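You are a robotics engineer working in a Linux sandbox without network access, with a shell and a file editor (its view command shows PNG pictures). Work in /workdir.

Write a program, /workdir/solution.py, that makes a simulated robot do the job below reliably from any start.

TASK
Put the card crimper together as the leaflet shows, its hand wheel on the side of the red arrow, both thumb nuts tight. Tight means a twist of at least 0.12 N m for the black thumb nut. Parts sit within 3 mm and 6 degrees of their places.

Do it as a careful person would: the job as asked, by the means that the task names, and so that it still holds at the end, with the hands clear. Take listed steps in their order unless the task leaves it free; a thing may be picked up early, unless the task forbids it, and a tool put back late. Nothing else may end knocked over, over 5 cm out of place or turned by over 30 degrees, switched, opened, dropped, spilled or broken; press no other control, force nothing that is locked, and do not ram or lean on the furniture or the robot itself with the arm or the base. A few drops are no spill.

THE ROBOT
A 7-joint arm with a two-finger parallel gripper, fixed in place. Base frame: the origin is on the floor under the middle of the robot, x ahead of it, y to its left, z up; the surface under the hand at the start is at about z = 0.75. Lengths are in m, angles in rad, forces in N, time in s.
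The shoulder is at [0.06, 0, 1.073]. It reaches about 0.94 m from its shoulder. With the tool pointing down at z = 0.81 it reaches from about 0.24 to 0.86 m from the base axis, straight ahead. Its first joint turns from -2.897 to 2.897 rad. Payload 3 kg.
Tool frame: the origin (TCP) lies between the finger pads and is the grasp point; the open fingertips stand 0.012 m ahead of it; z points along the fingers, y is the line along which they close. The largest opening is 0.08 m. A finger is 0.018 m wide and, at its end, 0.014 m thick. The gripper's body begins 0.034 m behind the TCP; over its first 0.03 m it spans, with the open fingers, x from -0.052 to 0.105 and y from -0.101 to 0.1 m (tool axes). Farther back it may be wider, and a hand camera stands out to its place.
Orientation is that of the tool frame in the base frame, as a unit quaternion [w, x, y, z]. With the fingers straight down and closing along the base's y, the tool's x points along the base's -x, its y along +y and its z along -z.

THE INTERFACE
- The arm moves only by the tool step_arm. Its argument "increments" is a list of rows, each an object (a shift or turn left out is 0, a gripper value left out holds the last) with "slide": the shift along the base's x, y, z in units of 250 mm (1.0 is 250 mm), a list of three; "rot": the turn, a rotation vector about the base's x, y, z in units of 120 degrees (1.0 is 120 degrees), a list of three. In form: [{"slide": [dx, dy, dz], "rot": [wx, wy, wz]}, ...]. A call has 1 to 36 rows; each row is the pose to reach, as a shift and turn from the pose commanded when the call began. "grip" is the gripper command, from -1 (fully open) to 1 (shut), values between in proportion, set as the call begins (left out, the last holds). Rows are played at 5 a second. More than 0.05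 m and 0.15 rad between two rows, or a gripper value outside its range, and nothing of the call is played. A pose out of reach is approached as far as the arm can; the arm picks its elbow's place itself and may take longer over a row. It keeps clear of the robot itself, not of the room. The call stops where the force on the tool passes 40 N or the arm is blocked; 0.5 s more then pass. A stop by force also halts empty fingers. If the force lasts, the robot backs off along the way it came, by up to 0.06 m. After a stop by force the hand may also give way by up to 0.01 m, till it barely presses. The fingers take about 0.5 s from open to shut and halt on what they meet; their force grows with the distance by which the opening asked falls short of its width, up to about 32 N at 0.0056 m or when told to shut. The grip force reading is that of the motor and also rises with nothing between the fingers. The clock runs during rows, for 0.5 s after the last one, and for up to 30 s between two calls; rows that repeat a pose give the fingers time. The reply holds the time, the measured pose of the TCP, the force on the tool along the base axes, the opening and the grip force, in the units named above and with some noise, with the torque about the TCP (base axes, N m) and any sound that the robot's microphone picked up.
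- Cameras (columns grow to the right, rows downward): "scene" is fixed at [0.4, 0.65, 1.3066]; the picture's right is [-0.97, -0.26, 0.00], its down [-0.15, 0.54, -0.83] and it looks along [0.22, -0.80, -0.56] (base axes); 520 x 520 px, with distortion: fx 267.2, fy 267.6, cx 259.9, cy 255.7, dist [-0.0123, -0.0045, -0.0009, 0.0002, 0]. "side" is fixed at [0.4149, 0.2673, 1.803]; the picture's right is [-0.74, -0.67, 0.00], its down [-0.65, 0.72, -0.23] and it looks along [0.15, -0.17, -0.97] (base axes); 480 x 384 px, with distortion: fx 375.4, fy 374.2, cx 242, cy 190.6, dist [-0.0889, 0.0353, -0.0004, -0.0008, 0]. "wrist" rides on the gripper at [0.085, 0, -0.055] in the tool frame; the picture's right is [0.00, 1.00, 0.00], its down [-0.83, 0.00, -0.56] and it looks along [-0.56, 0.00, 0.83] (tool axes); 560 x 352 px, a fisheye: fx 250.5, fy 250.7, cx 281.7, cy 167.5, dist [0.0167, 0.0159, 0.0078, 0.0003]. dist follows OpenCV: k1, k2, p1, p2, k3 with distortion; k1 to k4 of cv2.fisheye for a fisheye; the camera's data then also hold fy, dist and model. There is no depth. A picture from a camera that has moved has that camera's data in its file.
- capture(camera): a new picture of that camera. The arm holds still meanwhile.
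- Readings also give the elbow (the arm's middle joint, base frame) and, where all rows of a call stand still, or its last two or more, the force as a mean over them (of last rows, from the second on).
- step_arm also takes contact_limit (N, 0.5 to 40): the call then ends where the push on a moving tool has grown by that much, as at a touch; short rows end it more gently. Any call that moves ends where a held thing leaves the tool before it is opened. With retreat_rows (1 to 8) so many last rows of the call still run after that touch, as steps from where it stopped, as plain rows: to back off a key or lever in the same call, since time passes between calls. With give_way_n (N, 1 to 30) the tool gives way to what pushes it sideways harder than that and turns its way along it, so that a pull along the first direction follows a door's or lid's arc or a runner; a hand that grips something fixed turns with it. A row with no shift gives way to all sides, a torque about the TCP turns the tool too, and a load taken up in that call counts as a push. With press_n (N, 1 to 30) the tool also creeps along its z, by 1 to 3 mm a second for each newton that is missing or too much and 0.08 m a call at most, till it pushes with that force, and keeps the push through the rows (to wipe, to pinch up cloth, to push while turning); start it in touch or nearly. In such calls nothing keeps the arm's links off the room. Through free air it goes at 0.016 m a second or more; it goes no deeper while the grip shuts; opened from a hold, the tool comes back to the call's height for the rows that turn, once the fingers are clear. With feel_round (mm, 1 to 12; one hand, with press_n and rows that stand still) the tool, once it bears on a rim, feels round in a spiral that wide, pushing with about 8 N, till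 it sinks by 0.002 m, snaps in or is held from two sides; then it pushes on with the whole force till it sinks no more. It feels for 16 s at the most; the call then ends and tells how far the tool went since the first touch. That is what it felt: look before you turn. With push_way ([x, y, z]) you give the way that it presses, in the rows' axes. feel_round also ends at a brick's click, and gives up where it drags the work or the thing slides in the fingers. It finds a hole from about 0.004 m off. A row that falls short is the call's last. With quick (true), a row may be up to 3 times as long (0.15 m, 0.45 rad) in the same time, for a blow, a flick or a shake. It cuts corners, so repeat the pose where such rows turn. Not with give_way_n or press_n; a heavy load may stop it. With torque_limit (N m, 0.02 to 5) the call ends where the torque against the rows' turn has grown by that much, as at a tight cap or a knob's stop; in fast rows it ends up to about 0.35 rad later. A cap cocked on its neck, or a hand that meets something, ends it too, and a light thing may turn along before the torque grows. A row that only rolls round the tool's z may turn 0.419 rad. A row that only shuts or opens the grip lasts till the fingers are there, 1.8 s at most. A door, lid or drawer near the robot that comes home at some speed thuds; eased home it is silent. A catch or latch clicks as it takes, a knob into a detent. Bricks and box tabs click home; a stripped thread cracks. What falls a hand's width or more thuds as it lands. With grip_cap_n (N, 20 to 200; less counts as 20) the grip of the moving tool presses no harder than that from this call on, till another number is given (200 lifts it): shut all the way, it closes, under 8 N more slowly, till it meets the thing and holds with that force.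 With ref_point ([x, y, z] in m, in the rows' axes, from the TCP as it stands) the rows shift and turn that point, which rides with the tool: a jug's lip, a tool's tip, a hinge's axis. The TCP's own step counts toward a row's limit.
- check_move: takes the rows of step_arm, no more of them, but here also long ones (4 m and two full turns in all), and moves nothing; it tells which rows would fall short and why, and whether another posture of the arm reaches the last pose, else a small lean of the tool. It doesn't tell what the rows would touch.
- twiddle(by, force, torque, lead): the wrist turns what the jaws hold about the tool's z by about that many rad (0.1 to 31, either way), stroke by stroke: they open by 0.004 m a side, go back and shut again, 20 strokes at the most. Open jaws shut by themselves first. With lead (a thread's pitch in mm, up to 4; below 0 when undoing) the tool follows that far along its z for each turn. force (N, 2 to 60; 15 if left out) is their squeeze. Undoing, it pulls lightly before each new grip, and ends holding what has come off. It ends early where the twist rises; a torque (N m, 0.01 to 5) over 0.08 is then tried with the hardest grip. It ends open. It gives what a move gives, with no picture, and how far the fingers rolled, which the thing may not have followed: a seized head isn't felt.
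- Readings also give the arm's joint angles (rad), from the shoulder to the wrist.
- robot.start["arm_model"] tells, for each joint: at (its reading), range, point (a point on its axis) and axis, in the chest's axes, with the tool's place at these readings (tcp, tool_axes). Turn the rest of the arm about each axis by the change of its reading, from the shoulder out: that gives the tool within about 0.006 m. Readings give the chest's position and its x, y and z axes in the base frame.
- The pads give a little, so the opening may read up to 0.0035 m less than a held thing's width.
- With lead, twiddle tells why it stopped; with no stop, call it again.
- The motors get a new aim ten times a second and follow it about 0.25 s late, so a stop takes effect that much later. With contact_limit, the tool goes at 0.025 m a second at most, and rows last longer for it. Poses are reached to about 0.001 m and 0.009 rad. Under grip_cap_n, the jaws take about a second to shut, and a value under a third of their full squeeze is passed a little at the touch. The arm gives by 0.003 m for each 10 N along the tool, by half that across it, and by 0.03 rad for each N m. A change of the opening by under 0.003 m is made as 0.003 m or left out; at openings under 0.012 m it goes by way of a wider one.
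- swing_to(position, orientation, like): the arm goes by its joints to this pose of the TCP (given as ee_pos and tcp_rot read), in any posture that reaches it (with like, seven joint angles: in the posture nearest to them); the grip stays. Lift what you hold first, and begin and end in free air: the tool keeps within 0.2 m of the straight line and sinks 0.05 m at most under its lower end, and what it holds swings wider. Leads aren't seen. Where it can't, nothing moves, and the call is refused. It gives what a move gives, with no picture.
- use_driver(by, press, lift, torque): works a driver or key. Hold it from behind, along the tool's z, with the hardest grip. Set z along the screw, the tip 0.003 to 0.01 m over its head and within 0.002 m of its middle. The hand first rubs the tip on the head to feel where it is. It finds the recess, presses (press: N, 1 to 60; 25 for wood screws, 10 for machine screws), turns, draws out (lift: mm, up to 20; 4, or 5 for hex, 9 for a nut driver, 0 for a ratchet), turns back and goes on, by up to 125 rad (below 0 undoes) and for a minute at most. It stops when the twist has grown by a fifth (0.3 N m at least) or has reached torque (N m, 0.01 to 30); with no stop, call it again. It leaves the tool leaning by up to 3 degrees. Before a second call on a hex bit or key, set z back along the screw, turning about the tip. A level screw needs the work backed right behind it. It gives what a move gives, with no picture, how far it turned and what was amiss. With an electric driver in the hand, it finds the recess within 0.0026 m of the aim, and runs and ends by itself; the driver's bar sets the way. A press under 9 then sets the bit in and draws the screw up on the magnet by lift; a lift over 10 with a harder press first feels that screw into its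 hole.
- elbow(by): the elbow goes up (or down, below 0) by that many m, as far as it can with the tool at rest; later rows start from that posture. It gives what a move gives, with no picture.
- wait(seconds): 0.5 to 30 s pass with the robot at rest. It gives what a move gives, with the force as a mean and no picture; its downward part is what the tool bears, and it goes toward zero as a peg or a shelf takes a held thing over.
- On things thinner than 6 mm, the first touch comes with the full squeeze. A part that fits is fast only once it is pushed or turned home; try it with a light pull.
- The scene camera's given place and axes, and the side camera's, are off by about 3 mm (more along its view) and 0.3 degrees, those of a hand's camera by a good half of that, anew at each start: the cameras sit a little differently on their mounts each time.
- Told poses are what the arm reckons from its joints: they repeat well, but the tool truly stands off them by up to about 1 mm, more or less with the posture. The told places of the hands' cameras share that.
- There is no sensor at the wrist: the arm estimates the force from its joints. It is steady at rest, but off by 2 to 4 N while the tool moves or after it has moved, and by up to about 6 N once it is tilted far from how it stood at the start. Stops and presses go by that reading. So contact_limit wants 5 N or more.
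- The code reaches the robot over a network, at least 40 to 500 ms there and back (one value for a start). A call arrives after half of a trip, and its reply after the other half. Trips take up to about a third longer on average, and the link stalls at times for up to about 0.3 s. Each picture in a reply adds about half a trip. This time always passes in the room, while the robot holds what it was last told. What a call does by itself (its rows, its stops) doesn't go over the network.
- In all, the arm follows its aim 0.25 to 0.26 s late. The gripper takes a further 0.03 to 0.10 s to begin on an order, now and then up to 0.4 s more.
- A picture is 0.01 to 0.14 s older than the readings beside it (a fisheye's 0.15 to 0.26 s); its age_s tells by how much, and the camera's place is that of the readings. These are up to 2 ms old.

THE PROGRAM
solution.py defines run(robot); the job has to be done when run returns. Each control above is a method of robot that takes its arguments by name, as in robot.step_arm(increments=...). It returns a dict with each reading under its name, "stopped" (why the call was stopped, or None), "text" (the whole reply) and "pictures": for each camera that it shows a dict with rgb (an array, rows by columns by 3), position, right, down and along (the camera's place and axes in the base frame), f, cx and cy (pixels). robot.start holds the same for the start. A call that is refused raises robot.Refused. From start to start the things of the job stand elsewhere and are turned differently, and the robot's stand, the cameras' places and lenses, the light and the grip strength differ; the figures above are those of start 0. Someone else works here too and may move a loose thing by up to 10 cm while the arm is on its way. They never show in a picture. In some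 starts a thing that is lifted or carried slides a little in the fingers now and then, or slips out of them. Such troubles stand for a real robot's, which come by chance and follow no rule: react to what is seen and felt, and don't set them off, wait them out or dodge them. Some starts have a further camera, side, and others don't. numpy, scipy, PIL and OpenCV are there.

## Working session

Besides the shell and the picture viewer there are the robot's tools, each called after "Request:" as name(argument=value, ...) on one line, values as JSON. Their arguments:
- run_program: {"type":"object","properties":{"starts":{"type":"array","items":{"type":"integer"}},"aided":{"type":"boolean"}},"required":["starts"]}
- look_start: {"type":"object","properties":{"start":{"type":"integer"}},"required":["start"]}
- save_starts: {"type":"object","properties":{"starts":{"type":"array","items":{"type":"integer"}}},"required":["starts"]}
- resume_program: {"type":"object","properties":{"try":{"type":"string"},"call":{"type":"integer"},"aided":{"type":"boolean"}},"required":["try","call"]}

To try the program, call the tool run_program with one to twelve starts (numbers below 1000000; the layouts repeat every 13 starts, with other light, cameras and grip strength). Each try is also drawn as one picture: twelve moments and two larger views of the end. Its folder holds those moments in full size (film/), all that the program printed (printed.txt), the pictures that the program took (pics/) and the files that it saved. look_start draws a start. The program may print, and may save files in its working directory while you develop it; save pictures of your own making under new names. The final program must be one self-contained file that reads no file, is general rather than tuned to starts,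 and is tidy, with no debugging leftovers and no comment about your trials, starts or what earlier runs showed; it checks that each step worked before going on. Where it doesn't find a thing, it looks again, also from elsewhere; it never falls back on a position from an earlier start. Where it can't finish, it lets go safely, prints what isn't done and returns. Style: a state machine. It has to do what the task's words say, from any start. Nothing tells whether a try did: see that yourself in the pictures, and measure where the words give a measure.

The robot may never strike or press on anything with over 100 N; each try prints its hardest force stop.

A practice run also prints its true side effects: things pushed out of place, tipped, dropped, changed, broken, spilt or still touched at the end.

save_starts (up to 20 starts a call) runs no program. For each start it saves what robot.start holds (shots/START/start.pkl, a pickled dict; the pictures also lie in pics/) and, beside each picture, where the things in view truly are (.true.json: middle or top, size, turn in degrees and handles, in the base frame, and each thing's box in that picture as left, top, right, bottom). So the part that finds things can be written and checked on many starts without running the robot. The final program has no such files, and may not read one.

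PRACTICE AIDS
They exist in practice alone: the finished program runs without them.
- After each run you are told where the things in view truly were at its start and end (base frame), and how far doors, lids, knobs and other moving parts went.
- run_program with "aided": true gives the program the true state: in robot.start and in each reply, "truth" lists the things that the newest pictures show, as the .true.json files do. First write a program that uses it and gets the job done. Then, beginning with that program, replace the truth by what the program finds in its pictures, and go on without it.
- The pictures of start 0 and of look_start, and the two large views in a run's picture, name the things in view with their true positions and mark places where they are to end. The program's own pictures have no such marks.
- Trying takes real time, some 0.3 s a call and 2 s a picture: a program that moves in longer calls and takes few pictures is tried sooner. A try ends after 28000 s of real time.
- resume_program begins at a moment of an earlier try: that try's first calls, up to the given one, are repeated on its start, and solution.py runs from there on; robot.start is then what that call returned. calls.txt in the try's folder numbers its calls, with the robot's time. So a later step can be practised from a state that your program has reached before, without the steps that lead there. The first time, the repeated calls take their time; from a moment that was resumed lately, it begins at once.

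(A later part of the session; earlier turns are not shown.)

```bash
cd /workdir && cat src/m5_job.py
```

```text
# ----------------------------------------------------------------------------
# The job, as a state machine: each state is a method that returns the next one
# ----------------------------------------------------------------------------

FIRM_HOLD = spreads(0.6, 0.3, 0.25, 0.4, 0.25, 0.4)
SLID_HOLD = spreads(10, 1, 5, 2, 15, 2)
OVER_STUDS = STUD_TOP + 0.03
PLAY_OF_SEAT, LEAN_OF_SEAT = 3.5 * MM, 10 * DEG
THREAD_PITCH_MM, THREAD_LENGTH, NUT_TORQUE = 1.0, 7 * MM, 0.25
AWKWARD, MOST_SHIFTS, MOST_TROUBLES = 5, 8, 20


class Job:
    def __init__(self, robot):
        self.robot, self.arm, self.world = robot, Arm(robot), World()
        self.camera = Camera(robot.start["pictures"]["wrist"])
        self.planner = Planner(self.arm.kinematics, self.world)
        self.steps, self.sweep_views, self.pairs = leaflet_steps(), [], []
        self.part = self.held = self.grasp = self.opening = self.goal = self.seat = None
        self.first_held, self.hold_views = None, []
        self.hemmed_in = []
        self.troubles = self.retries = self.shifts = 0
        self.shifting = self.placed = self.hauled = self.tight = self.finished = False

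    def run(self):
        state = self.sweep
        while state:
            STATE(self, state)
            try:
                state = state()
            except (Trouble, self.robot.Refused, ValueError, ArithmeticError) as trouble:
                print(f"{state.__name__}: {trouble}")
                self.troubles += 1
                state = self.recover if self.troubles <= MOST_TROUBLES + 2 else self.report

    @property
    def step(self):
        return self.steps[min(len(self.world.mounted), len(self.steps) - 1)]

    # -- Moving and looking --------------------------------------------------

    def travel(self, tool):
        """Goes to a tool pose over everything on the table, with what is held."""
        carrying = self.held is not None
        load = self.held @ self.part.shape.skin if carrying else None
        relief = self.world.relief(without=self.part if carrying else None)
        self.arm.follow(self.arm.route(tool, relief, load), 0.7 if carrying else 1.0)

    def look(self):
        picture = self.robot.capture(camera="wrist")["pictures"]["wrist"]
        return View(self.camera, picture, self.arm.pose.p, self.arm.gap)

    def look_at(self, place, distance, wishes, target=None):
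        """Views of a place from several sides, each wish a yaw and a pitch in degrees."""
        views, relief = [], self.world.relief()
        self.arm.grip(WIDE_OPEN)
        self.arm.tidy_elbow()
        for yaw, pitch in wishes:
            tool = self.planner.viewpoint(place, distance, yaw, pitch, relief, self.world.things(target))
            if tool is not None:
                self.travel(tool)
                views.append(self.look())
        if not views:
            raise Trouble("the camera can't be brought to the place")
        return views

    def station(self, bearing, radius, pitch):
        """A tool pose high over the table."""
        hub = self.arm.kinematics.shoulder
        return Pose(hub * [1, 1, 0] + (radius * np.cos(bearing), radius * np.sin(bearing), TABLE_Z + 0.31),
                    tool_axes(bearing, pitch * DEG))

    def in_turn(self, bearings):
        """The bearings, beginning at the end that is nearer to the hand."""
        here = heading(self.arm.pose.p - self.arm.kinematics.shoulder)
        return bearings if here < np.mean(bearings) else bearings[::-1]

    # -- Finding the things --------------------------------------------------

    def sweep(self):
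        """Looks round the whole table for the frame."""
        self.arm.grip(WIDE_OPEN)
        self.sweep_views = []
        for bearing in self.in_turn((np.arange(-60, 91, 30) - 10 * (self.troubles % 3)) * DEG):
            self.travel(self.station(bearing, 0.52, 5))
            self.sweep_views.append(self.look())
        self.world.find_frame(self.sweep_views)
        return self.overview

    def overview(self):
        """Looks over all that stands round the frame; after a trouble, from other places."""
        reach = self.world.frame.pose.p - self.arm.kinematics.shoulder
        nearer, pitch = ((0, -6), (0.05, 0), (0, 6), (0.1, -6))[self.troubles % 4]
        radius = np.clip(np.hypot(*reach[:2]), 0.6, 0.7) - nearer
        self.arm.grip(WIDE_OPEN)
        self.pairs = []
        for bearing in self.in_turn(heading(reach) + np.linspace(-0.36, 0.36, 4) / (radius + nearer)):
            tool = self.station(bearing, radius, pitch)
            self.pairs.append([])
            for side in self.in_turn(bearing + np.array([-1, 1]) * 0.03) - bearing:
                self.travel(tool.shifted(side * tool.R[:, 1]))
                self.pairs[-1].append(self.look())
        self.world.find_leaflet(self.pairs)
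        if not self.sweep_views:
            self.world.find_frame(sum(self.pairs, []))
        return self.calibrate

    def calibrate(self):
        """Measures the frame from all sides, which also shows how the camera sits on the hand."""
        world = self.world
        views = self.look_at(world.frame.pose.p + 0.06 * Z, 0.24, ((-85, 5), (0, 20), (90, -5), (165, 10)), world.frame)
        world.measure_frame(views, self.camera)
        if self.placed:
            return self.verify
        if self.pairs:
            world.take_stock(views + self.sweep_views + sum(self.pairs, []), self.pairs)
            self.sweep_views, self.pairs = [], []
        return self.choose if self.hauled else self.haul

    def haul(self):
        """Draws a frame that stands at the end of the arm's reach a little nearer, by a prong."""
        arm, world = self.arm, self.world
        shift = self.planner.haul()
        pick = shift is not None and next(self.planner.picks(world.frame, BY_PRONG), None)
        if not pick:
            return self.choose
        self.part, (_, self.grasp, self.opening) = world.frame, pick
        self.approach()
        self.hauled = True
        stopped = arm.line(arm.pose.shifted(shift), 2 * MM)
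        world.move_frame(arm.pose @ self.grasp.pose.inv)
        if stopped:
            raise Trouble("the frame does not slide")
        arm.grip(self.opening)
        arm.rise(OVER_STUDS)
        return self.calibrate

    def wanted(self):
        """The loose parts that the next step can use, the most upright first."""
        parts = [thing for thing in self.world.loose if thing.kind is self.step.kind]
        return sorted(parts, key=lambda part: -part.pose.R[2, 2])

    def choose(self):
        """Chooses the next part or, if the hand has no room to take any, one that is in the way."""
        wanted, name = self.wanted(), self.step.kind.name
        if not wanted:
            raise Trouble(f"no {name} is to be seen")
        gaps = {thing: min(thing.shape.distance(thing.pose.inv @ part.pose @ part.shape.skin).min() for part in wanted)
                for thing in self.world.loose if thing not in wanted}
        neighbours = [thing for thing in sorted(gaps, key=gaps.get) if gaps[thing] < 0.1]
        self.part = next((thing for thing in wanted + neighbours if thing not in self.hemmed_in), None)
        if self.part is None:
            raise Trouble(f"the hand has no room to take the {name}")
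        return self.examine

    def examine(self):
        """Looks closely at the part and plans how to take it: to its seat, or first to a better place."""
        part, kind, planner = self.part, self.part.kind, self.planner
        views = self.look_at(part.pose.p, 0.15 + 0.7 * kind.shape.radius, ((-40, 5), (40, 5)), part)
        pose, merit = measure(kind, part.pose, views, self.world.things(part))
        print('   examine', kind.name, round(merit, 2), pose.p * 1000, pose.R[:, 2])
        if merit < 0.42:
            self.world.mirages.append((kind, part.pose.p))
            raise Trouble(f"the {kind.name} is not where it was seen")
        part.pose = pose
        upright(part)
        move = planner.assembly(part, self.step) if kind is self.step.kind else NO_MOVE
        self.shifting, self.retries = False, 0
        if move[0] > AWKWARD and self.shifts < MOST_SHIFTS:
            shunned = [(thing.pose.p, 0.2) for thing in self.wanted() if kind is not self.step.kind]
            aside = planner.shifting(part, shunned + [(part.pose.p, 0.04)])
            self.shifting = aside[0] + 3 * (1 + self.shifts) < move[0]
            move = aside if self.shifting else move
        if move is NO_MOVE:
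            self.hemmed_in.append(part)
            return self.choose
        _, self.grasp, self.opening, self.goal = move
        self.seat = self.step.seat if self.shifting else self.world.frame.pose.inv @ self.goal
        print('   plan', round(move[0], 2), self.shifting, self.grasp.pose.p * 1000, self.grasp.pose.R[:, 2], self.opening, self.goal.p)
        return self.pick

    # -- Handling a part -----------------------------------------------------

    def approach(self):
        """Shuts the fingers on the part, after a last look from just above it."""
        arm, part, grasp = self.arm, self.part, self.grasp
        self.travel((part.pose @ grasp.pose).shifted(0.04 * Z))
        views, others = [self.look()], self.world.things(part)
        pose, found = fit(part.shape, part.pose, views, others, spreads(2, 2, 0.3, 0.5, 0.5, 1))
        print('   last look', round(merit(part.shape, pose, views, others, found), 2), part.pose.twist_to(pose) * 1000)
        if merit(part.shape, pose, views, others, found) < 0.38:
            raise Trouble(f"the {part.kind.name} has moved")
        part.pose = pose
        tool = pose @ grasp.pose
        arm.grip(self.opening)
        if arm.line(tool.shifted(0.025 * Z), 0.008) or arm.line(tool, 0.003, contact_limit=8):
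            raise Trouble("the fingers met something on the way down")
        arm.grip(0)
        print('   gap', arm.gap, arm.force)
        if not -5 * MM < arm.gap - grasp.width < 2 * MM:
            raise Trouble(f"the fingers did not shut on the {part.kind.name}")

    def pick(self):
        """Takes the part and lifts it."""
        arm = self.arm
        self.approach()
        self.held = arm.pose.inv @ self.part.pose
        self.held.p[1] = self.grasp.pose.inv.p[1]
        self.first_held, self.hold_views, self.hemmed_in = self.held, [], []
        arm.line(arm.pose.shifted(0.03 * Z), 0.006)
        self.feel_hold()
        return self.set_down if self.shifting else self.align

    def feel_hold(self):
        if self.arm.gap < self.grasp.width - 5 * MM:
            raise Trouble(f"the {self.part.kind.name} has slipped out")

    def check_hold(self, view):
        """Measures how the part sits in the fingers: as it did, or slid to a new place."""
        self.feel_hold()
        shape, newest = self.part.shape, [view.in_hand()]
        pads = [Thing(None, Shape(fingers(self.arm.gap + 2 * MM)), Pose())]
        slid = self.held
        for step in (3 * MM, 1 * MM):
            turns = [Pose(R=turn(Y * k * step * 20)) @ slid for k in range(-3, 4)]
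            slid = best_try(shape, turns, lattice(step, 4, [0])[:, [0, 2, 1]], step / 2, newest, pads)[0][1]
        kept, _ = fit(shape, self.held, self.hold_views + newest, pads, FIRM_HOLD, (4, 3, 2, 1.5), prior=self.first_held)
        results = [(kept, 0.04)] + [(fit(shape, start, newest, pads, SLID_HOLD, (6, 4, 3, 2, 1.5), prior=kept)[0], 0)
                                    for start in (kept, slid)]
        scores = [rate(shape, pose, newest, pads) + bonus for pose, bonus in results]
        best = int(np.argmax(scores))
        print('   hold', best, np.round(scores, 2), self.held.twist_to(results[best][0]) * 1000)
        if scores[best] < 0.4:
            raise Trouble(f"the {self.part.kind.name} sits askew in the fingers")
        self.held = results[best][0]
        if best > 0:
            self.first_held, self.hold_views = self.held, []
        self.hold_views += newest
        view.hide(shape, view.tool @ self.held)

    def check_frame(self, views, hiders=()):
        if not self.world.follow_frame(views, hiders):
            self.retries = 2
            raise Trouble("the frame has moved")

    def tool_at(self, above):
        """The tool's pose that holds the part so far above its seat."""
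        return (self.world.frame.pose @ self.seat).shifted(above * Z) @ self.held.inv

    def above_seat(self):
        return self.arm.pose.p[2] - self.tool_at(0).p[2]

    def align(self):
        """Measures the frame and the part from both sides of the seat, then from just over it."""
        arm = self.arm
        clear = STUD_TOP + 0.018 - (self.seat @ self.part.shape.skin)[:, 2].min()
        high = self.tool_at(clear)
        sides = [high.shifted(side * 0.085 * unit(high.R[:, 1] * [1, 1, 0])) for side in SIDES]
        views = []
        for tool in sorted(sides, key=lambda tool: np.linalg.norm(tool.p - arm.pose.p)):
            if np.isfinite(arm.kinematics.solve([tool])[1][0]):
                self.travel(tool)
                views.append(self.look())
                self.check_hold(views[-1])
        if views:
            self.check_frame(views)
        self.travel(self.tool_at(clear))
        arm.line(self.tool_at(self.step.rise + 6 * MM), 0.004, contact_limit=8)
        views.append(self.look())
        self.check_hold(views[-1])
        self.check_frame(views)
        return self.insert

    def insert(self):
        """Lowers the part onto its seat (a nut onto its thread), feeling round where it catches."""
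        arm, step = self.arm, self.step
        for _ in range(3):
            arm.line(self.tool_at(step.rise + 2 * MM), 0.002)
            miss = arm.pose.twist_to(self.tool_at(step.rise + 2 * MM))
            if np.linalg.norm(miss[:2]) + np.linalg.norm(miss[3:]) * self.part.shape.radius < 0.35 * MM:
                break
        rest = THREAD_LENGTH * (step.kind is NUT_KIND)
        aside, snags = np.zeros(3), 0
        while snags < 3:
            goal = self.tool_at(max(self.above_seat() - 0.05, rest - 3 * MM)).shifted(aside)
            stopped = arm.line(goal, 1.5 * MM, contact_limit=7)
            self.feel_hold()
            print('   lowered', bool(stopped), round(self.above_seat() * 1000, 1), arm.force)
            snagged = stopped or arm.pose.p[2] > goal.p[2] + 3 * MM
            if snagged and self.above_seat() > rest + step.felt_slack:
                arm.play([arm.pose] * 3, press_n=8, feel_round=3, push_way=[0, 0, -1])
                self.feel_hold()
                aside, snags = (arm.pose.p - self.tool_at(0).p) * [1, 1, 0], snags + 1
                print('   felt', self.tool_at(0).twist_to(arm.pose) * 1000)
            if self.above_seat() < rest + step.felt_slack + (snags > 0) * MM:
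                return self.screw if step.kind is NUT_KIND else self.release
        raise Trouble(f"{step.name} does not go in")

    def tighten(self):
        """Turns the nut between the fingers down till it takes the torque; tells whether it did."""
        for torque in NUT_TORQUE * np.array([1, 1, 1, 1, 0.75, 0.75]):
            stopped = self.arm.call("twiddle", by=25, force=20, torque=torque, lead=THREAD_PITCH_MM)
            self.arm.shut = False
            print('   twiddled', stopped, self.arm.reading["fingers rolled"], self.arm.pose.p[2])
            if stopped:
                return "torque" in stopped
        return False

    def screw(self):
        """Screws the nut down its stud."""
        self.part.pose, self.held, self.placed = self.world.frame.pose @ self.seat, None, True
        self.tight = self.tighten()
        self.arm.rise(OVER_STUDS)
        return self.verify

    def let_go(self, height):
        """Opens the fingers a little and draws them straight up."""
        self.part.pose, self.held = self.arm.pose @ self.held, None
        self.arm.grip(self.grasp.width + RELEASE)
        self.arm.rise(height)

    def release(self):
        self.placed = True
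        self.let_go(OVER_STUDS)
        return self.verify

    def set_down(self):
        """Sets the part down at the goal, which is a place on the table or a board."""
        arm = self.arm
        self.travel((self.goal @ self.held.inv).shifted(0.025 * Z))
        if self.shifting:
            self.check_hold(self.look())
        tool = self.goal @ self.held.inv
        arm.line(tool.shifted(4 * MM * Z), 0.003, contact_limit=8)
        arm.line(tool.shifted(-0.5 * MM * Z), 1 * MM, contact_limit=5)
        self.let_go(tool.p[2] - TABLE_Z + 0.04)
        self.shifts += self.shifting
        return self.choose if self.shifting else self.recover

    # -- Checking the work ---------------------------------------------------

    def verify(self):
        """Looks whether the part that has left the hand sits on its seat."""
        world, part, step = self.world, self.part, self.step
        part.pose = world.frame.pose @ self.seat
        views = self.look_at(part.pose.p, 0.16 + 0.6 * part.shape.radius, ((-45, 10), (45, 10)), part)
        self.check_frame(views, [part])
        seat, self.placed = world.frame.pose @ self.seat, False
        part.pose, merit = locate_over(step, seat, views, [world.frame] + world.mounted)
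        shift, lean = misfit(part, seat)
        print('   verify', round(merit, 2), shift * 1000, round(lean / DEG, 1))
        if merit < 0.45:
            raise Trouble(f"{step.name} is not at its seat")
        over_seat = np.linalg.norm(shift[:2]) < PLAY_OF_SEAT
        if over_seat and shift[2] < step.seen_slack and lean < LEAN_OF_SEAT and (step.kind is not NUT_KIND or self.tight):
            part.pose, self.shifts = seat, 0
            world.loose.remove(part)
            world.mounted.append(part)
            return self.choose if len(world.mounted) < len(self.steps) else self.retighten
        print(f"verify: {step.name} is not home")
        self.troubles += 1
        if self.troubles > MOST_TROUBLES:
            return self.recover
        if step.kind is NUT_KIND and over_seat and shift[2] < THREAD_LENGTH + 3 * MM:
            self.placed, self.tight = True, False
            self.straddle(Pose(seat.p + shift[2] * Z, seat.R))
            return self.screw
        return self.examine

    def straddle(self, nut):
        """Brings the open fingers down round a nut that is on its stud."""
        tools = [Pose(nut.p + 9 * MM * Z, tool_axes(yaw * DEG)) for yaw in range(0, 360, 15)]
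        tool = tools[np.argmin(self.arm.kinematics.solve(tools)[1])]
        self.travel(tool.shifted(0.04 * Z))
        self.arm.grip(44 * MM)
        if self.arm.line(tool, 0.003, contact_limit=8):
            raise Trouble("the fingers met something on the way down")

    def retighten(self):
        """Tries the torque of the first nut again, now that the second bears on the bridge."""
        self.straddle(self.world.mounted[-2].pose)
        if not self.tighten():
            raise Trouble("the first thumb nut does not take the torque")
        self.finished = True
        self.arm.rise(0.3)
        return self.report

    def report(self):
        if self.finished:
            print("The crimper is together and both thumb nuts are tight.")
        else:
            left = [f"fitting {step.name}" for step in self.steps[len(self.world.mounted):]]
            print("Not done: " + ", ".join(left + ["the last check of the thumb nuts"]))

    # -- After a trouble -----------------------------------------------------

    def recover(self):
        """Tries again with a part that is still held, else frees the hand and looks anew."""
        arm, world = self.arm, self.world
        arm.call("wait", seconds=1)
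        was_carrying = self.held is not None
        if was_carrying and arm.gap > self.grasp.width - 5 * MM:
            self.retries += 1
            if self.retries <= 3:
                arm.rise(0.06 if self.shifting else OVER_STUDS + 0.02)
                if self.retries < 3 and self.troubles <= MOST_TROUBLES and not self.shifting:
                    return self.align
                self.goal, self.shifting = self.part.pose, False
                return self.set_down
        self.held = None
        if arm.shut:
            arm.grip(max(arm.gap, self.grasp.width) + RELEASE)
        arm.rise(OVER_STUDS + 0.02)
        if self.troubles > MOST_TROUBLES:
            return self.report
        if len(world.mounted) == len(self.steps):
            return self.retighten
        if was_carrying and self.part.kind is self.step.kind:
            if np.linalg.norm((arm.pose.p - world.frame.pose @ self.seat.p)[:2]) < 0.04:
                self.placed, self.tight = True, False
                return self.verify
        return self.sweep if world.frame is None or self.troubles % 3 == 0 else self.overview


def run(robot):
    Job(robot).run()
```

```bash
cd /workdir && cat src/m4_plan.py src/m3_arm.py
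```

```text
# ----------------------------------------------------------------------------
# The steps of the leaflet, and how to hold each part
# ----------------------------------------------------------------------------

ROLLERS = (WHEEL_KIND, PLAIN_KIND)
RELEASE = 9 * MM
EASY_REACH = 0.775
NO_MOVE = (np.inf, None, None, None)


class Grasp:
    """The tool's pose in a part's axes, the width between the pads, and how awkward it is."""

    def __init__(self, pose, width, cost):
        self.pose, self.width, self.cost = pose, width * MM, cost


def top_grasps(width, yaws, pitches, heights, rolls=(0,), shifts=(0,), roll_cost=1 / 40):
    """Grasps from above; of each list, the first value is the best one."""
    grasps = []
    for yaw, pitch, height, roll, shift in itertools.product(yaws, pitches, heights, rolls, shifts):
        lean = turn(roll * DEG * X)
        cost = abs(pitch - pitches[0]) / 40 + abs(roll) * roll_cost + abs(height - heights[0]) / 6 + abs(shift) / 15
        grasps.append(Grasp(Pose(lean @ (shift, 0, height) * MM, lean @ tool_axes(yaw * DEG, pitch * DEG)), width, cost))
    return grasps


def spins(axis, degrees):
    return [Pose(R=turn(axis * angle * DEG)) for angle in degrees]


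class Step:
    """A part, its seat in the frame, how far above the seat it comes free, the turns that
    leave it the same, and the grasps with which it can be put in. The slacks are
    how far above the seat it may seem, by feel and by sight, when it is home."""

    def __init__(self, name, kind, seat, rise, turns, grasps):
        self.name, self.kind, self.seat, self.rise = name, kind, Pose(seat), rise * MM
        self.turns, self.grasps = turns, grasps
        self.felt_slack = (1.3 if kind is BLOCK_KIND else 2.5) * MM
        self.seen_slack = (7 if kind in ROLLERS else 2.2) * MM


def leaflet_steps():
    rolls = (0, -7, 7, -14, 14, -22, 22, -30, 30)
    by_body = top_grasps(36, (0, 180), (0, 12, 24, 36, -12), (3, 7), rolls, (0, -10, 10, -20, 20))
    by_flanges = top_grasps(23, (90, 270), (0, 10, 20, -10), (13, 15))
    across = top_grasps(56, (0, 180), (0, 12, 24, -12), (3, 6, 9), (0, -4, 4, -8, 8), (0, -15, 15, -30, 30), 1 / 4)
    by_rim = top_grasps(27, range(0, 360, 15), (0,), (7, 9, 11))
    either_way = spins(Z, (0, 180))
    steps = [Step("the hand wheel roller", WHEEL_KIND, Z * 43.6 * MM, 76.4, spins(X, rolls), by_body),
             Step("the plain roller", PLAIN_KIND, Z * 79.8 * MM, 40.2,
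                  [a @ b for a in either_way for b in spins(X, rolls)], by_body)]
    steps += [Step("a brass block", BLOCK_KIND, np.array([70 * s, 0, 101]) * MM, 16, either_way, by_flanges)
              for s in SIDES]
    steps += [Step("the bridge", BRIDGE_KIND, Z * 121 * MM, 25, either_way, across)]
    steps += [Step("a thumb nut", NUT_KIND, stud_place(s) + Z * 134.5 * MM, 15, spins(Z, range(0, 360, 30)), by_rim)
              for s in SIDES]
    return steps


BY_PRONG = [Grasp(spin @ Pose((70 * MM, -18 * MM, height * MM), tool_axes(yaw * DEG, pitch * DEG)), 16, abs(pitch) / 40)
            for spin in spins(Z, (0, 180)) for yaw in (90, 270) for pitch in (0, 10, -10) for height in (100, 104)]


def upright(thing):
    """Turns a round part about its own axis, which can't be seen, so that its top is up."""
    x, _, z = thing.pose.R.T
    if thing.kind in ROLLERS:
        y = unit(np.cross(Z, x))
        thing.pose = Pose(thing.pose.p, np.array([x, y, np.cross(x, y)]).T)
    elif thing.kind is NUT_KIND and abs(z[2]) < 0.999:
        x = unit(np.cross(Z, z))
        thing.pose = Pose(thing.pose.p, np.array([x, np.cross(z, x), z]).T)


def misfit(part, seat):
    """The shift of a part from its seat, and its lean."""
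    axes = (0,) if part.kind in ROLLERS else (2,) if part.kind is NUT_KIND else (0, 2)
    return part.pose.p - seat.p, max(angle_between(part.pose.R[:, k], seat.R[:, k]) for k in axes)


def locate_over(step, seat, views, others):
    """The pose of a part that is on its seat or has stuck above it, and its merit."""
    shape = step.kind.shape
    heights = np.outer(np.arange(0, step.rise + 6 * MM, 2 * MM), Z)
    leans = [seat.twisted(np.r_[0, 0, 0, np.cross(Z, seat.R[:, 0]) * lean * DEG]) for lean in range(-24, 25, 6)]
    tries = [(max(scores), pose.shifted(heights[np.argmax(scores)])) for pose in leans
             for scores in [agreement(shape, pose, views, others, heights, 1 * MM)]]
    results = []
    for start, bonus in ((seat, 0.05), (max(tries, key=lambda t: t[0])[1], 0)):
        pose, found = fit(shape, start, views, others, spreads(3, 3, 3, 3, 3, 3))
        results.append((pose, merit(shape, pose, views, others, found) + bonus))
    print('   over', [round(r[1], 2) for r in results])
    return max(results, key=lambda result: result[1])


def pinches(kind):
    """Where a part can be pinched, in its own axes: the middle and the width
    in mm, the line along which the fingers close, and a cost."""
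    if kind is NUT_KIND:
        return [(2.5 * Z, 27, spin.R[:, 0], 0) for spin in spins(Z, range(0, 180, 15))] + [(0 * Z, 17, Z, 0.5)]
    if kind is BLOCK_KIND:
        return [(6.5 * Z, 23, X, 0), (6.5 * Z, 18.6, Y, 0.2), (0 * Z, 30, Z, 0.5)]
    if kind is BRIDGE_KIND:
        return [(shift * X, 56, Y, abs(shift) / 25) for shift in range(-60, 61, 15)]
    return [(shift * X, 36, spin.R[:, 1], abs(shift) / 15)
            for shift in range(-45, 46, 15) for spin in spins(X, range(-30, 31, 10))]


def slanted_grasps(part):
    """Grasps about every line through the part that is level enough, at every slant."""
    grasps = []
    pitches = range(-40, 61, 5 if part.kind.small else 10)
    for (middle, width, axis, cost), sign in itertools.product(pinches(part.kind), SIDES):
        y = part.pose.R @ axis * sign
        if abs(y[2]) < 0.55:
            x = unit(np.cross(y, -Z))
            for pitch, lift in itertools.product(pitches, (0, 3, 6, 8)):
                R = np.array([x, y, np.cross(x, y)]).T @ turn(pitch * DEG * Y)
                tool = Pose(part.pose @ (middle * MM) + (lift * Z - 3 * R[:, 2]) * MM, R)
                grasps.append(Grasp(part.pose.inv @ tool, width, cost + lift / 8 + abs(pitch) / 100 + 2 * abs(y[2])))
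    return grasps


def attitudes(part, hinge):
    """How a part that is pinched along the hinge can be set down: pairs of a cost and an
    orientation. A fallen one is righted (by half, if it is overturned) or left as it lies."""
    level = unit(hinge * [1, 1, 0])
    R = shortest_turn(hinge, level) @ part.pose.R
    tilt = np.arctan2(np.cross(R[:, 2], Z) @ level, R[2, 2])
    overturned = abs(tilt) > 120 * DEG
    leans = (0,) if not part.kind.small else (0, 8, 16, 24) if part.kind is NUT_KIND and not overturned else (0, 5, 10)
    turns = [(lean / 15, tilt - np.sign(tilt) * (90 * overturned + lean) * DEG) for lean in leans]
    if abs(R[:, 2] @ level) > 0.7:
        turns = []
    return [(cost, turn(level * angle) @ R) for cost, angle in turns + [(6, 0)]]


class Planner:
    """Chooses tool poses that the arm reaches and at which the hand touches nothing."""

    PLAYS = np.array([16, 10, 6]) * MM

    def __init__(self, kinematics, world):
        self.kinematics, self.world = kinematics, world

    @staticmethod
    def crowding(tool, gaps, relief):
        """0 where the hand has room to spare, more where it is tight, inf where it would touch."""
        tips = tool @ np.vstack([finger_skin(round(gap, 3)) for gap in gaps])
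        body = tool @ HAND_BODY_SKIN
        cost = 0.0
        for points, margins in ((tips, (3, 2, 1)), (body, (12, 5, 2))):
            cost += next((c for c, m in zip((0, 0.4, 1.2), margins) if relief.headroom(points, m * MM) > 0), np.inf)
            if np.isinf(cost):
                break
        return cost

    def strains(self, tools, headway):
        """The arm's strain at each tool pose or so far above it, whichever is more."""
        return np.maximum(*(self.kinematics.solve([t.shifted(up * Z) for t in tools])[1] for up in (0, headway)))

    def picks(self, part, grasps):
        """Yields the grasps that can be taken: cost, grasp and opening, the best first."""
        tools = [part.pose @ grasp.pose for grasp in grasps]
        around, bare = self.world.relief(part.pose.p), self.world.relief(part.pose.p, part)
        costs = self.strains(tools, 0.05) + [grasp.cost for grasp in grasps]
        queue = sorted((cost, k, None) for k, cost in enumerate(costs) if np.isfinite(cost))
        while queue:
            cost, k, opening = heapq.heappop(queue)
            if opening:
                yield cost, grasps[k], opening
            elif np.isfinite(self.crowding(tools[k], [grasps[k].width], bare)):
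                tight, opening = min((self.crowding(tools[k], [gap], around) + 0.3 * rank, gap)
                                     for rank, gap in enumerate(grasps[k].width + self.PLAYS))
                if np.isfinite(tight):
                    heapq.heappush(queue, (cost + tight, k, opening))

    def best_move(self, picks, goals_for, relief, headway, best=NO_MOVE):
        """The best pick together with a goal for the part: (cost, grasp, opening, goal)."""
        for cost, grasp, opening in picks:
            if cost >= best[0]:
                break
            goals = [(c, goal) for c, goal in goals_for(grasp) if cost + c < best[0]]
            if not goals:
                continue
            tools = [goal @ grasp.pose for _, goal in goals]
            totals = cost + self.strains(tools, headway) + [c for c, _ in goals]
            for k in np.argsort(totals):
                if totals[k] >= best[0]:
                    break
                total = totals[k] + self.crowding(tools[k], [grasp.width, grasp.width + RELEASE], relief)
                if total < best[0]:
                    best = (total, grasp, opening, goals[k][1])
        return best

    def assembly(self, part, step):
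        """How to take the part and put it on its seat in one go."""
        seat = self.world.frame.pose @ step.seat

        def goals_for(grasp):
            goals = [seat @ spin for spin in step.turns]
            return [(abs((goal @ grasp.pose).R[2, 1]) * 4, goal) for goal in goals]

        return self.best_move(self.picks(part, step.grasps), goals_for,
                              self.world.relief(seat.p, part), step.rise + 0.04)

    def free_places(self, part, shunned):
        """Flat, roomy places on the table or a board, clear of the shunned ones: for each
        of the best, the turns about the vertical with which the part fits there."""
        world = self.world
        relief = world.relief(without=part)
        row = np.array([thing.pose.p for thing in [world.frame] + world.boards])
        places = np.vstack([lattice(0.02, 8, [0]) + centre for centre in row])
        places[:, 2] = relief.top(places, 0)
        reach = np.linalg.norm((places - self.kinematics.shoulder)[:, :2], axis=1)
        good = (places[:, 2] < TABLE_Z + 0.01) & (reach > 0.36) & (reach < 0.74)
        good &= np.linalg.norm(places[:, None] - row, axis=2).min(1) < 0.17
        for centre, radius in shunned:
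            good &= np.linalg.norm(places - centre, axis=1) > radius
        places, reach, turns = places[good], reach[good], spins(Z, range(0, 360, 30))
        footprint = (part.shape.skin @ part.pose.R.T)[::len(part.shape.skin) // 80] * (1.4 if part.kind.small else 1)
        covered = places[:, None, None] + np.array([spin @ footprint for spin in turns])
        fits = np.all(np.abs([relief.top(covered, r) - places[:, 2:, None] for r in (0, 0.016)]) < 1 * MM, (0, 3))
        cost = np.linalg.norm(places - part.pose.p, axis=1) * 3 + 12 * np.maximum(np.abs(reach - 0.56) - 0.1, 0)
        cost += sum(np.minimum(relief.top(places, r) - places[:, 2], 0.04) * 12 for r in (0.06, 0.09, 0.12))
        chosen = []
        for k in np.argsort(cost):
            if len(chosen) < 3 and fits[k].any() and all(np.linalg.norm(places[k] - p) > 0.06 for p, _ in chosen):
                chosen.append((places[k], list(itertools.compress(turns, fits[k]))))
        return chosen

    def shifting(self, part, shunned):
        """How to take a part that is fallen, far off or in the way, and set it down better."""
        picks = self.picks(part, slanted_grasps(part))
        best = NO_MOVE
        for place, turns in self.free_places(part, shunned):

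            def goals_for(grasp):
                goals = []
                for cost, R in attitudes(part, (part.pose @ grasp.pose).R[:, 1]):
                    if (R @ grasp.pose.R)[2, 2] < -0.5:
                        lowest = (part.shape.skin @ R[2]).min()
                        goals += [(cost, Pose(place - lowest * Z, spin.R @ R)) for spin in turns]
                return goals

            picks, anew = itertools.tee(picks)
            best = self.best_move(anew, goals_for, self.world.relief(place, part), 0.05, best)
        return best

    def haul(self):
        """A short, free shift that brings the frame's far stud well within reach; None if it is there."""
        frame, hub = self.world.frame, self.kinematics.shoulder
        studs = frame.pose @ [stud_place(side) for side in SIDES]
        relief = self.world.relief(without=frame)
        base = frame.pose @ FRAME.solids[0].skin(0.01)
        inward = unit((hub - frame.pose.p) * [1, 1, 0])
        if np.linalg.norm((studs - hub)[:, :2], axis=1).max() > EASY_REACH:
            for length, spin in itertools.product((0.04, 0.03, 0.02), spins(Z, (0, 15, -15, 30, -30))):
                shift = spin @ inward * length
                if relief.top(np.linspace(base, base + shift, 5)[1:], 4 * MM).max() < TABLE_Z + 1 * MM:
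                    return shift
        return None

    def viewpoint(self, place, distance, yaw, pitch, relief, hiders=()):
        """A tool pose from which the camera looks at the place, as near the wish as may be."""
        bearing = heading(place - self.kinematics.shoulder)
        tools, costs = [], []
        for farther, aside, lower in itertools.product((0, 0.03, 0.06, 0.1), (0, 1, -1, 2, -2, 3, -3), (0, 1, -1, 2, -2, 3)):
            axes = tool_axes(bearing + (yaw + 15 * aside) * DEG, (pitch - 10 * lower) * DEG) @ CAMERA_MOUNT.R
            tools.append(Pose(place - (distance + farther) * axes[:, 2], axes) @ CAMERA_MOUNT.inv)
            costs.append(farther * 12 + abs(aside) * 0.4 + abs(lower) * 0.3)
        costs = costs + self.kinematics.solve(tools)[1]
        best = (np.inf, None)
        for k in np.argsort(costs):
            if costs[k] >= best[0]:
                break
            if relief.headroom(tools[k] @ np.vstack([HAND_BODY_SKIN, finger_skin(WIDE_OPEN)]), 14 * MM) > 0:
                eye = tools[k] @ CAMERA_MOUNT.p
                sight = place + lattice(8 * MM, 1, [4 * MM]) - eye
                hidden = sum(np.mean(t.shape.cast(t.pose.inv @ eye, unit(sight) @ t.pose.R)[0]
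                                     < np.linalg.norm(sight, axis=1)) for t in hiders)
                best = min(best, (costs[k] + 4 * hidden, tools[k]), key=lambda b: b[0])
        return best[1]



# ----------------------------------------------------------------------------
# The arm
# ----------------------------------------------------------------------------

DOWN = np.diag([-1.0, 1.0, -1.0])
WIDE_OPEN = 80 * MM


def tool_axes(yaw, pitch=0.0):
    """Fingers down, the camera looking toward yaw; a positive pitch raises the camera."""
    return turn(yaw * Z) @ turn(pitch * Y) @ DOWN


class Kinematics:
    """The arm's joints, for many postures at once."""

    def __init__(self, start):
        model = start["arm_model"]
        chest = Pose(start["chest position"], np.array(start["chest axes"]).T)
        self.zero, self.range = np.array(model["at"]), np.array(model["range"])
        self.points, self.axes = chest @ model["point"], np.array(model["axis"]) @ chest.R.T
        self.tool = chest @ Pose(model["tcp"], np.array(model["tool_axes"]).T)
        self.shoulder = self.points[0]

    def forward(self, q):
        """The tool's places and orientations, and each joint's point and axis."""
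        R, p = np.tile(np.eye(3), (len(q), 1, 1)), np.zeros((len(q), 3))
        points, axes = [], []
        for k, (point, axis) in enumerate(zip(self.points, self.axes)):
            points.append(R @ point + p)
            axes.append(R @ axis)
            R = R @ Rotation.from_rotvec(np.outer(q[:, k] - self.zero[k], unit(axis))).as_matrix()
            p = points[-1] - R @ point
        return R @ self.tool.p + p, R @ self.tool.R, np.stack(points, 1), np.stack(axes, 1)

    def solve(self, poses):
        """Elbow-up postures for tool poses, and the strain of each (inf if out of reach)."""
        p, R = np.array([t.p for t in poses]), np.array([t.R for t in poses])
        bearing = np.arctan2(p[:, 1] - self.shoulder[1], p[:, 0] - self.shoulder[0])
        yaw = np.arctan2(R[:, 1, 0] + R[:, 0, 1], R[:, 0, 0] - R[:, 1, 1]) + np.pi
        lo, hi = self.range.T
        middle = (lo[6] + hi[6]) / 2
        q = np.tile([0, 0.4, 0, 1.9, 0, 1.0, 0], (len(p), 1))
        q[:, 0], q[:, 6] = bearing, (bearing - yaw - middle + np.pi) % (2 * np.pi) - np.pi + middle
        ease = np.array([1, 1, 0.15, 1, 1, 1, 1])
        for _ in range(30):
            at, axes_at, points, axes = self.forward(q)
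            spin = Rotation.from_matrix(R @ axes_at.transpose(0, 2, 1)).as_rotvec()
            miss = np.hstack([p - at, 0.2 * spin])
            J = np.concatenate([np.cross(axes, at[:, None] - points), 0.2 * axes], 2) * ease[:, None]
            step = np.linalg.solve(J @ J.transpose(0, 2, 1) + 2e-4 * np.eye(7), J @ miss[..., None])
            q = np.clip(q + np.clip(step[..., 0] * ease, -0.4, 0.4), lo + 0.1, hi - 0.1)
            q[:, 3] = np.maximum(q[:, 3], 0.62)
        slack = np.minimum(q - lo, hi - q)
        strain = (np.sum(np.maximum(0.6 - slack, 0) ** 2, 1) * 6 + 0.3 * q[:, 4] ** 2 + q[:, 2] ** 2
                  + 4 * np.maximum(1.1 - q[:, 3], 0) ** 2)
        return q, np.where(np.linalg.norm(miss, axis=1) < 1.5 * MM, strain, np.inf)


class Arm:
    """Moves by measured poses, and keeps the newest readings."""

    def __init__(self, robot):
        self.robot, self.reading, self.shut = robot, robot.start, False
        self.kinematics = Kinematics(robot.start)

    @property
    def pose(self):
        w, x, y, z = self.reading["tcp_rot"]
        return Pose(self.reading["ee_pos"], Rotation.from_quat([x, y, z, w]).as_matrix())

    @property
    def gap(self):
        return self.reading["finger_gap"]

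    @property
    def joints(self):
        return np.array(self.reading["joint angles"])

    @property
    def force(self):
        return np.array(self.reading["wrist_force"])

    def call(self, control, **arguments):
        """Runs a control and returns why it stopped, if it did."""
        self.reading = getattr(self.robot, control)(**arguments)
        return self.reading["stopped"]

    def play(self, poses, **options):
        """Plays poses as rows, each taken as a shift and turn from the measured pose."""
        start = self.pose
        twists = [start.twist_to(pose) for pose in poses]
        rows = [{"slide": (t[:3] / 0.25).tolist(), "rot": (t[3:] / (120 * DEG)).tolist()} for t in twists]
        return self.call("step_arm", increments=rows, **options)

    def line(self, target, stride=0.02, **options):
        """A straight move in rows of at most stride."""
        start = self.pose
        twist = start.twist_to(target)
        count = np.ceil(max(np.linalg.norm(twist[:3]) / stride, np.linalg.norm(twist[3:]) / 0.1, 1))
        shares = np.linspace(0, 1, int(min(count, 36)) + 1)[1:]
        return self.play([start.twisted(twist * s) for s in shares], **options)

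    def follow(self, path, pace=1.0):
        """Follows a dense path with a soft start and end; a stop is a Trouble."""
        steps = [a.twist_to(b) for a, b in zip(path, path[1:])]
        effort = [max(np.linalg.norm(t[:3]) / 0.045, np.linalg.norm(t[3:]) / 0.13) / pace for t in steps]
        marks = np.r_[0, np.cumsum(effort)]
        ramp = np.arange(1, int(np.ceil(marks[-1])) + 4)
        speed = np.minimum(np.minimum(ramp, ramp[::-1]) / 3, 1)
        rows = []
        for mark in np.cumsum(speed) / speed.sum() * marks[-1]:
            k = min(np.searchsorted(marks, mark, "right"), len(steps)) - 1
            rows.append(path[k].twisted(steps[k] * (mark - marks[k]) / (effort[k] + 1e-9)))
        while rows:
            turned = [np.linalg.norm(self.pose.twist_to(row)[3:]) > 2.8 for row in rows[:36]]
            count = turned.index(True) if any(turned) else len(turned)
            stopped = self.play(rows[:count])
            if stopped:
                raise Trouble(stopped)
            rows = rows[count:]
            if rows and np.linalg.norm(self.pose.twist_to(rows[0]) * [20, 20, 20, 7, 7, 7]) > 1:
                return self.follow([self.pose] + rows, pace)

    def grip(self, gap):
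        """Opens or shuts the fingers to gap with the tool at rest."""
        self.shut = gap == 0
        return self.play([self.pose] * 3, grip=float(np.clip(1 - 2 * gap / WIDE_OPEN, -1, 1)))

    def rise(self, height):
        """Goes straight up to a height over the table, if the tool is under it."""
        lift = TABLE_Z + height - self.pose.p[2]
        if lift > 0:
            self.line(self.pose.shifted(lift * Z), 0.008)

    def route(self, target, relief, load=None):
        """A path to target that rises only as far as it must to pass over everything."""
        start = self.pose
        (begin, goal), _ = self.kinematics.solve([start, target])
        swing = np.abs(goal - self.joints).max()
        shares = np.linspace(0, 1, 3 + int(max(swing / 0.08, np.linalg.norm(target.p - start.p) / 0.012)))
        if abs(begin[6] - self.joints[6]) > 2.5:
            begin = self.joints
        turns = self.kinematics.forward(begin + shares[:, None] * (goal - begin))[1]
        misses = turn_vector(start.R @ turns[0].T), turn_vector(target.R @ turns[-1].T)
        turns = [turn((1 - s) * misses[0] + s * misses[1]) @ R for s, R in zip(shares, turns)]
        hub = self.kinematics.shoulder
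        ends = np.array([[heading(t.p - hub), np.hypot(*(t.p - hub)[:2]), t.p[2]] for t in (start, target)])
        bearing, radius, height = (ends[0] + shares[:, None] * (ends[1] - ends[0])).T
        places = np.c_[hub[0] + radius * np.cos(bearing), hub[1] + radius * np.sin(bearing), height]
        skin = np.vstack([HAND_BODY_SKIN, finger_skin(round(self.gap, 3))] + ([] if load is None else [load]))
        needed = np.array([p[2] - relief.headroom(Pose(p, R) @ skin, 14 * MM) for p, R in zip(places, turns)])
        top = int(np.argmax(needed))
        needed = np.r_[np.maximum.accumulate(needed[:top]), np.maximum.accumulate(needed[top:][::-1])[::-1]]
        travel = np.linalg.norm(np.diff(places[:, :2], axis=0), axis=1).sum() * shares
        ramps = np.max(needed[None] - np.maximum(np.abs(travel[:, None] - travel[None]) - 0.015, 0), axis=1)
        places[:, 2] = np.maximum(height, ramps)
        return [start] + [Pose(p, R) for p, R in zip(places, turns)] + [target]

    def tidy_elbow(self):
        """Brings a drifted elbow back up, where it leaves the arm most reach."""
        if abs(self.joints[2]) > 0.5:
            self.call("elbow", by=0.3)
```

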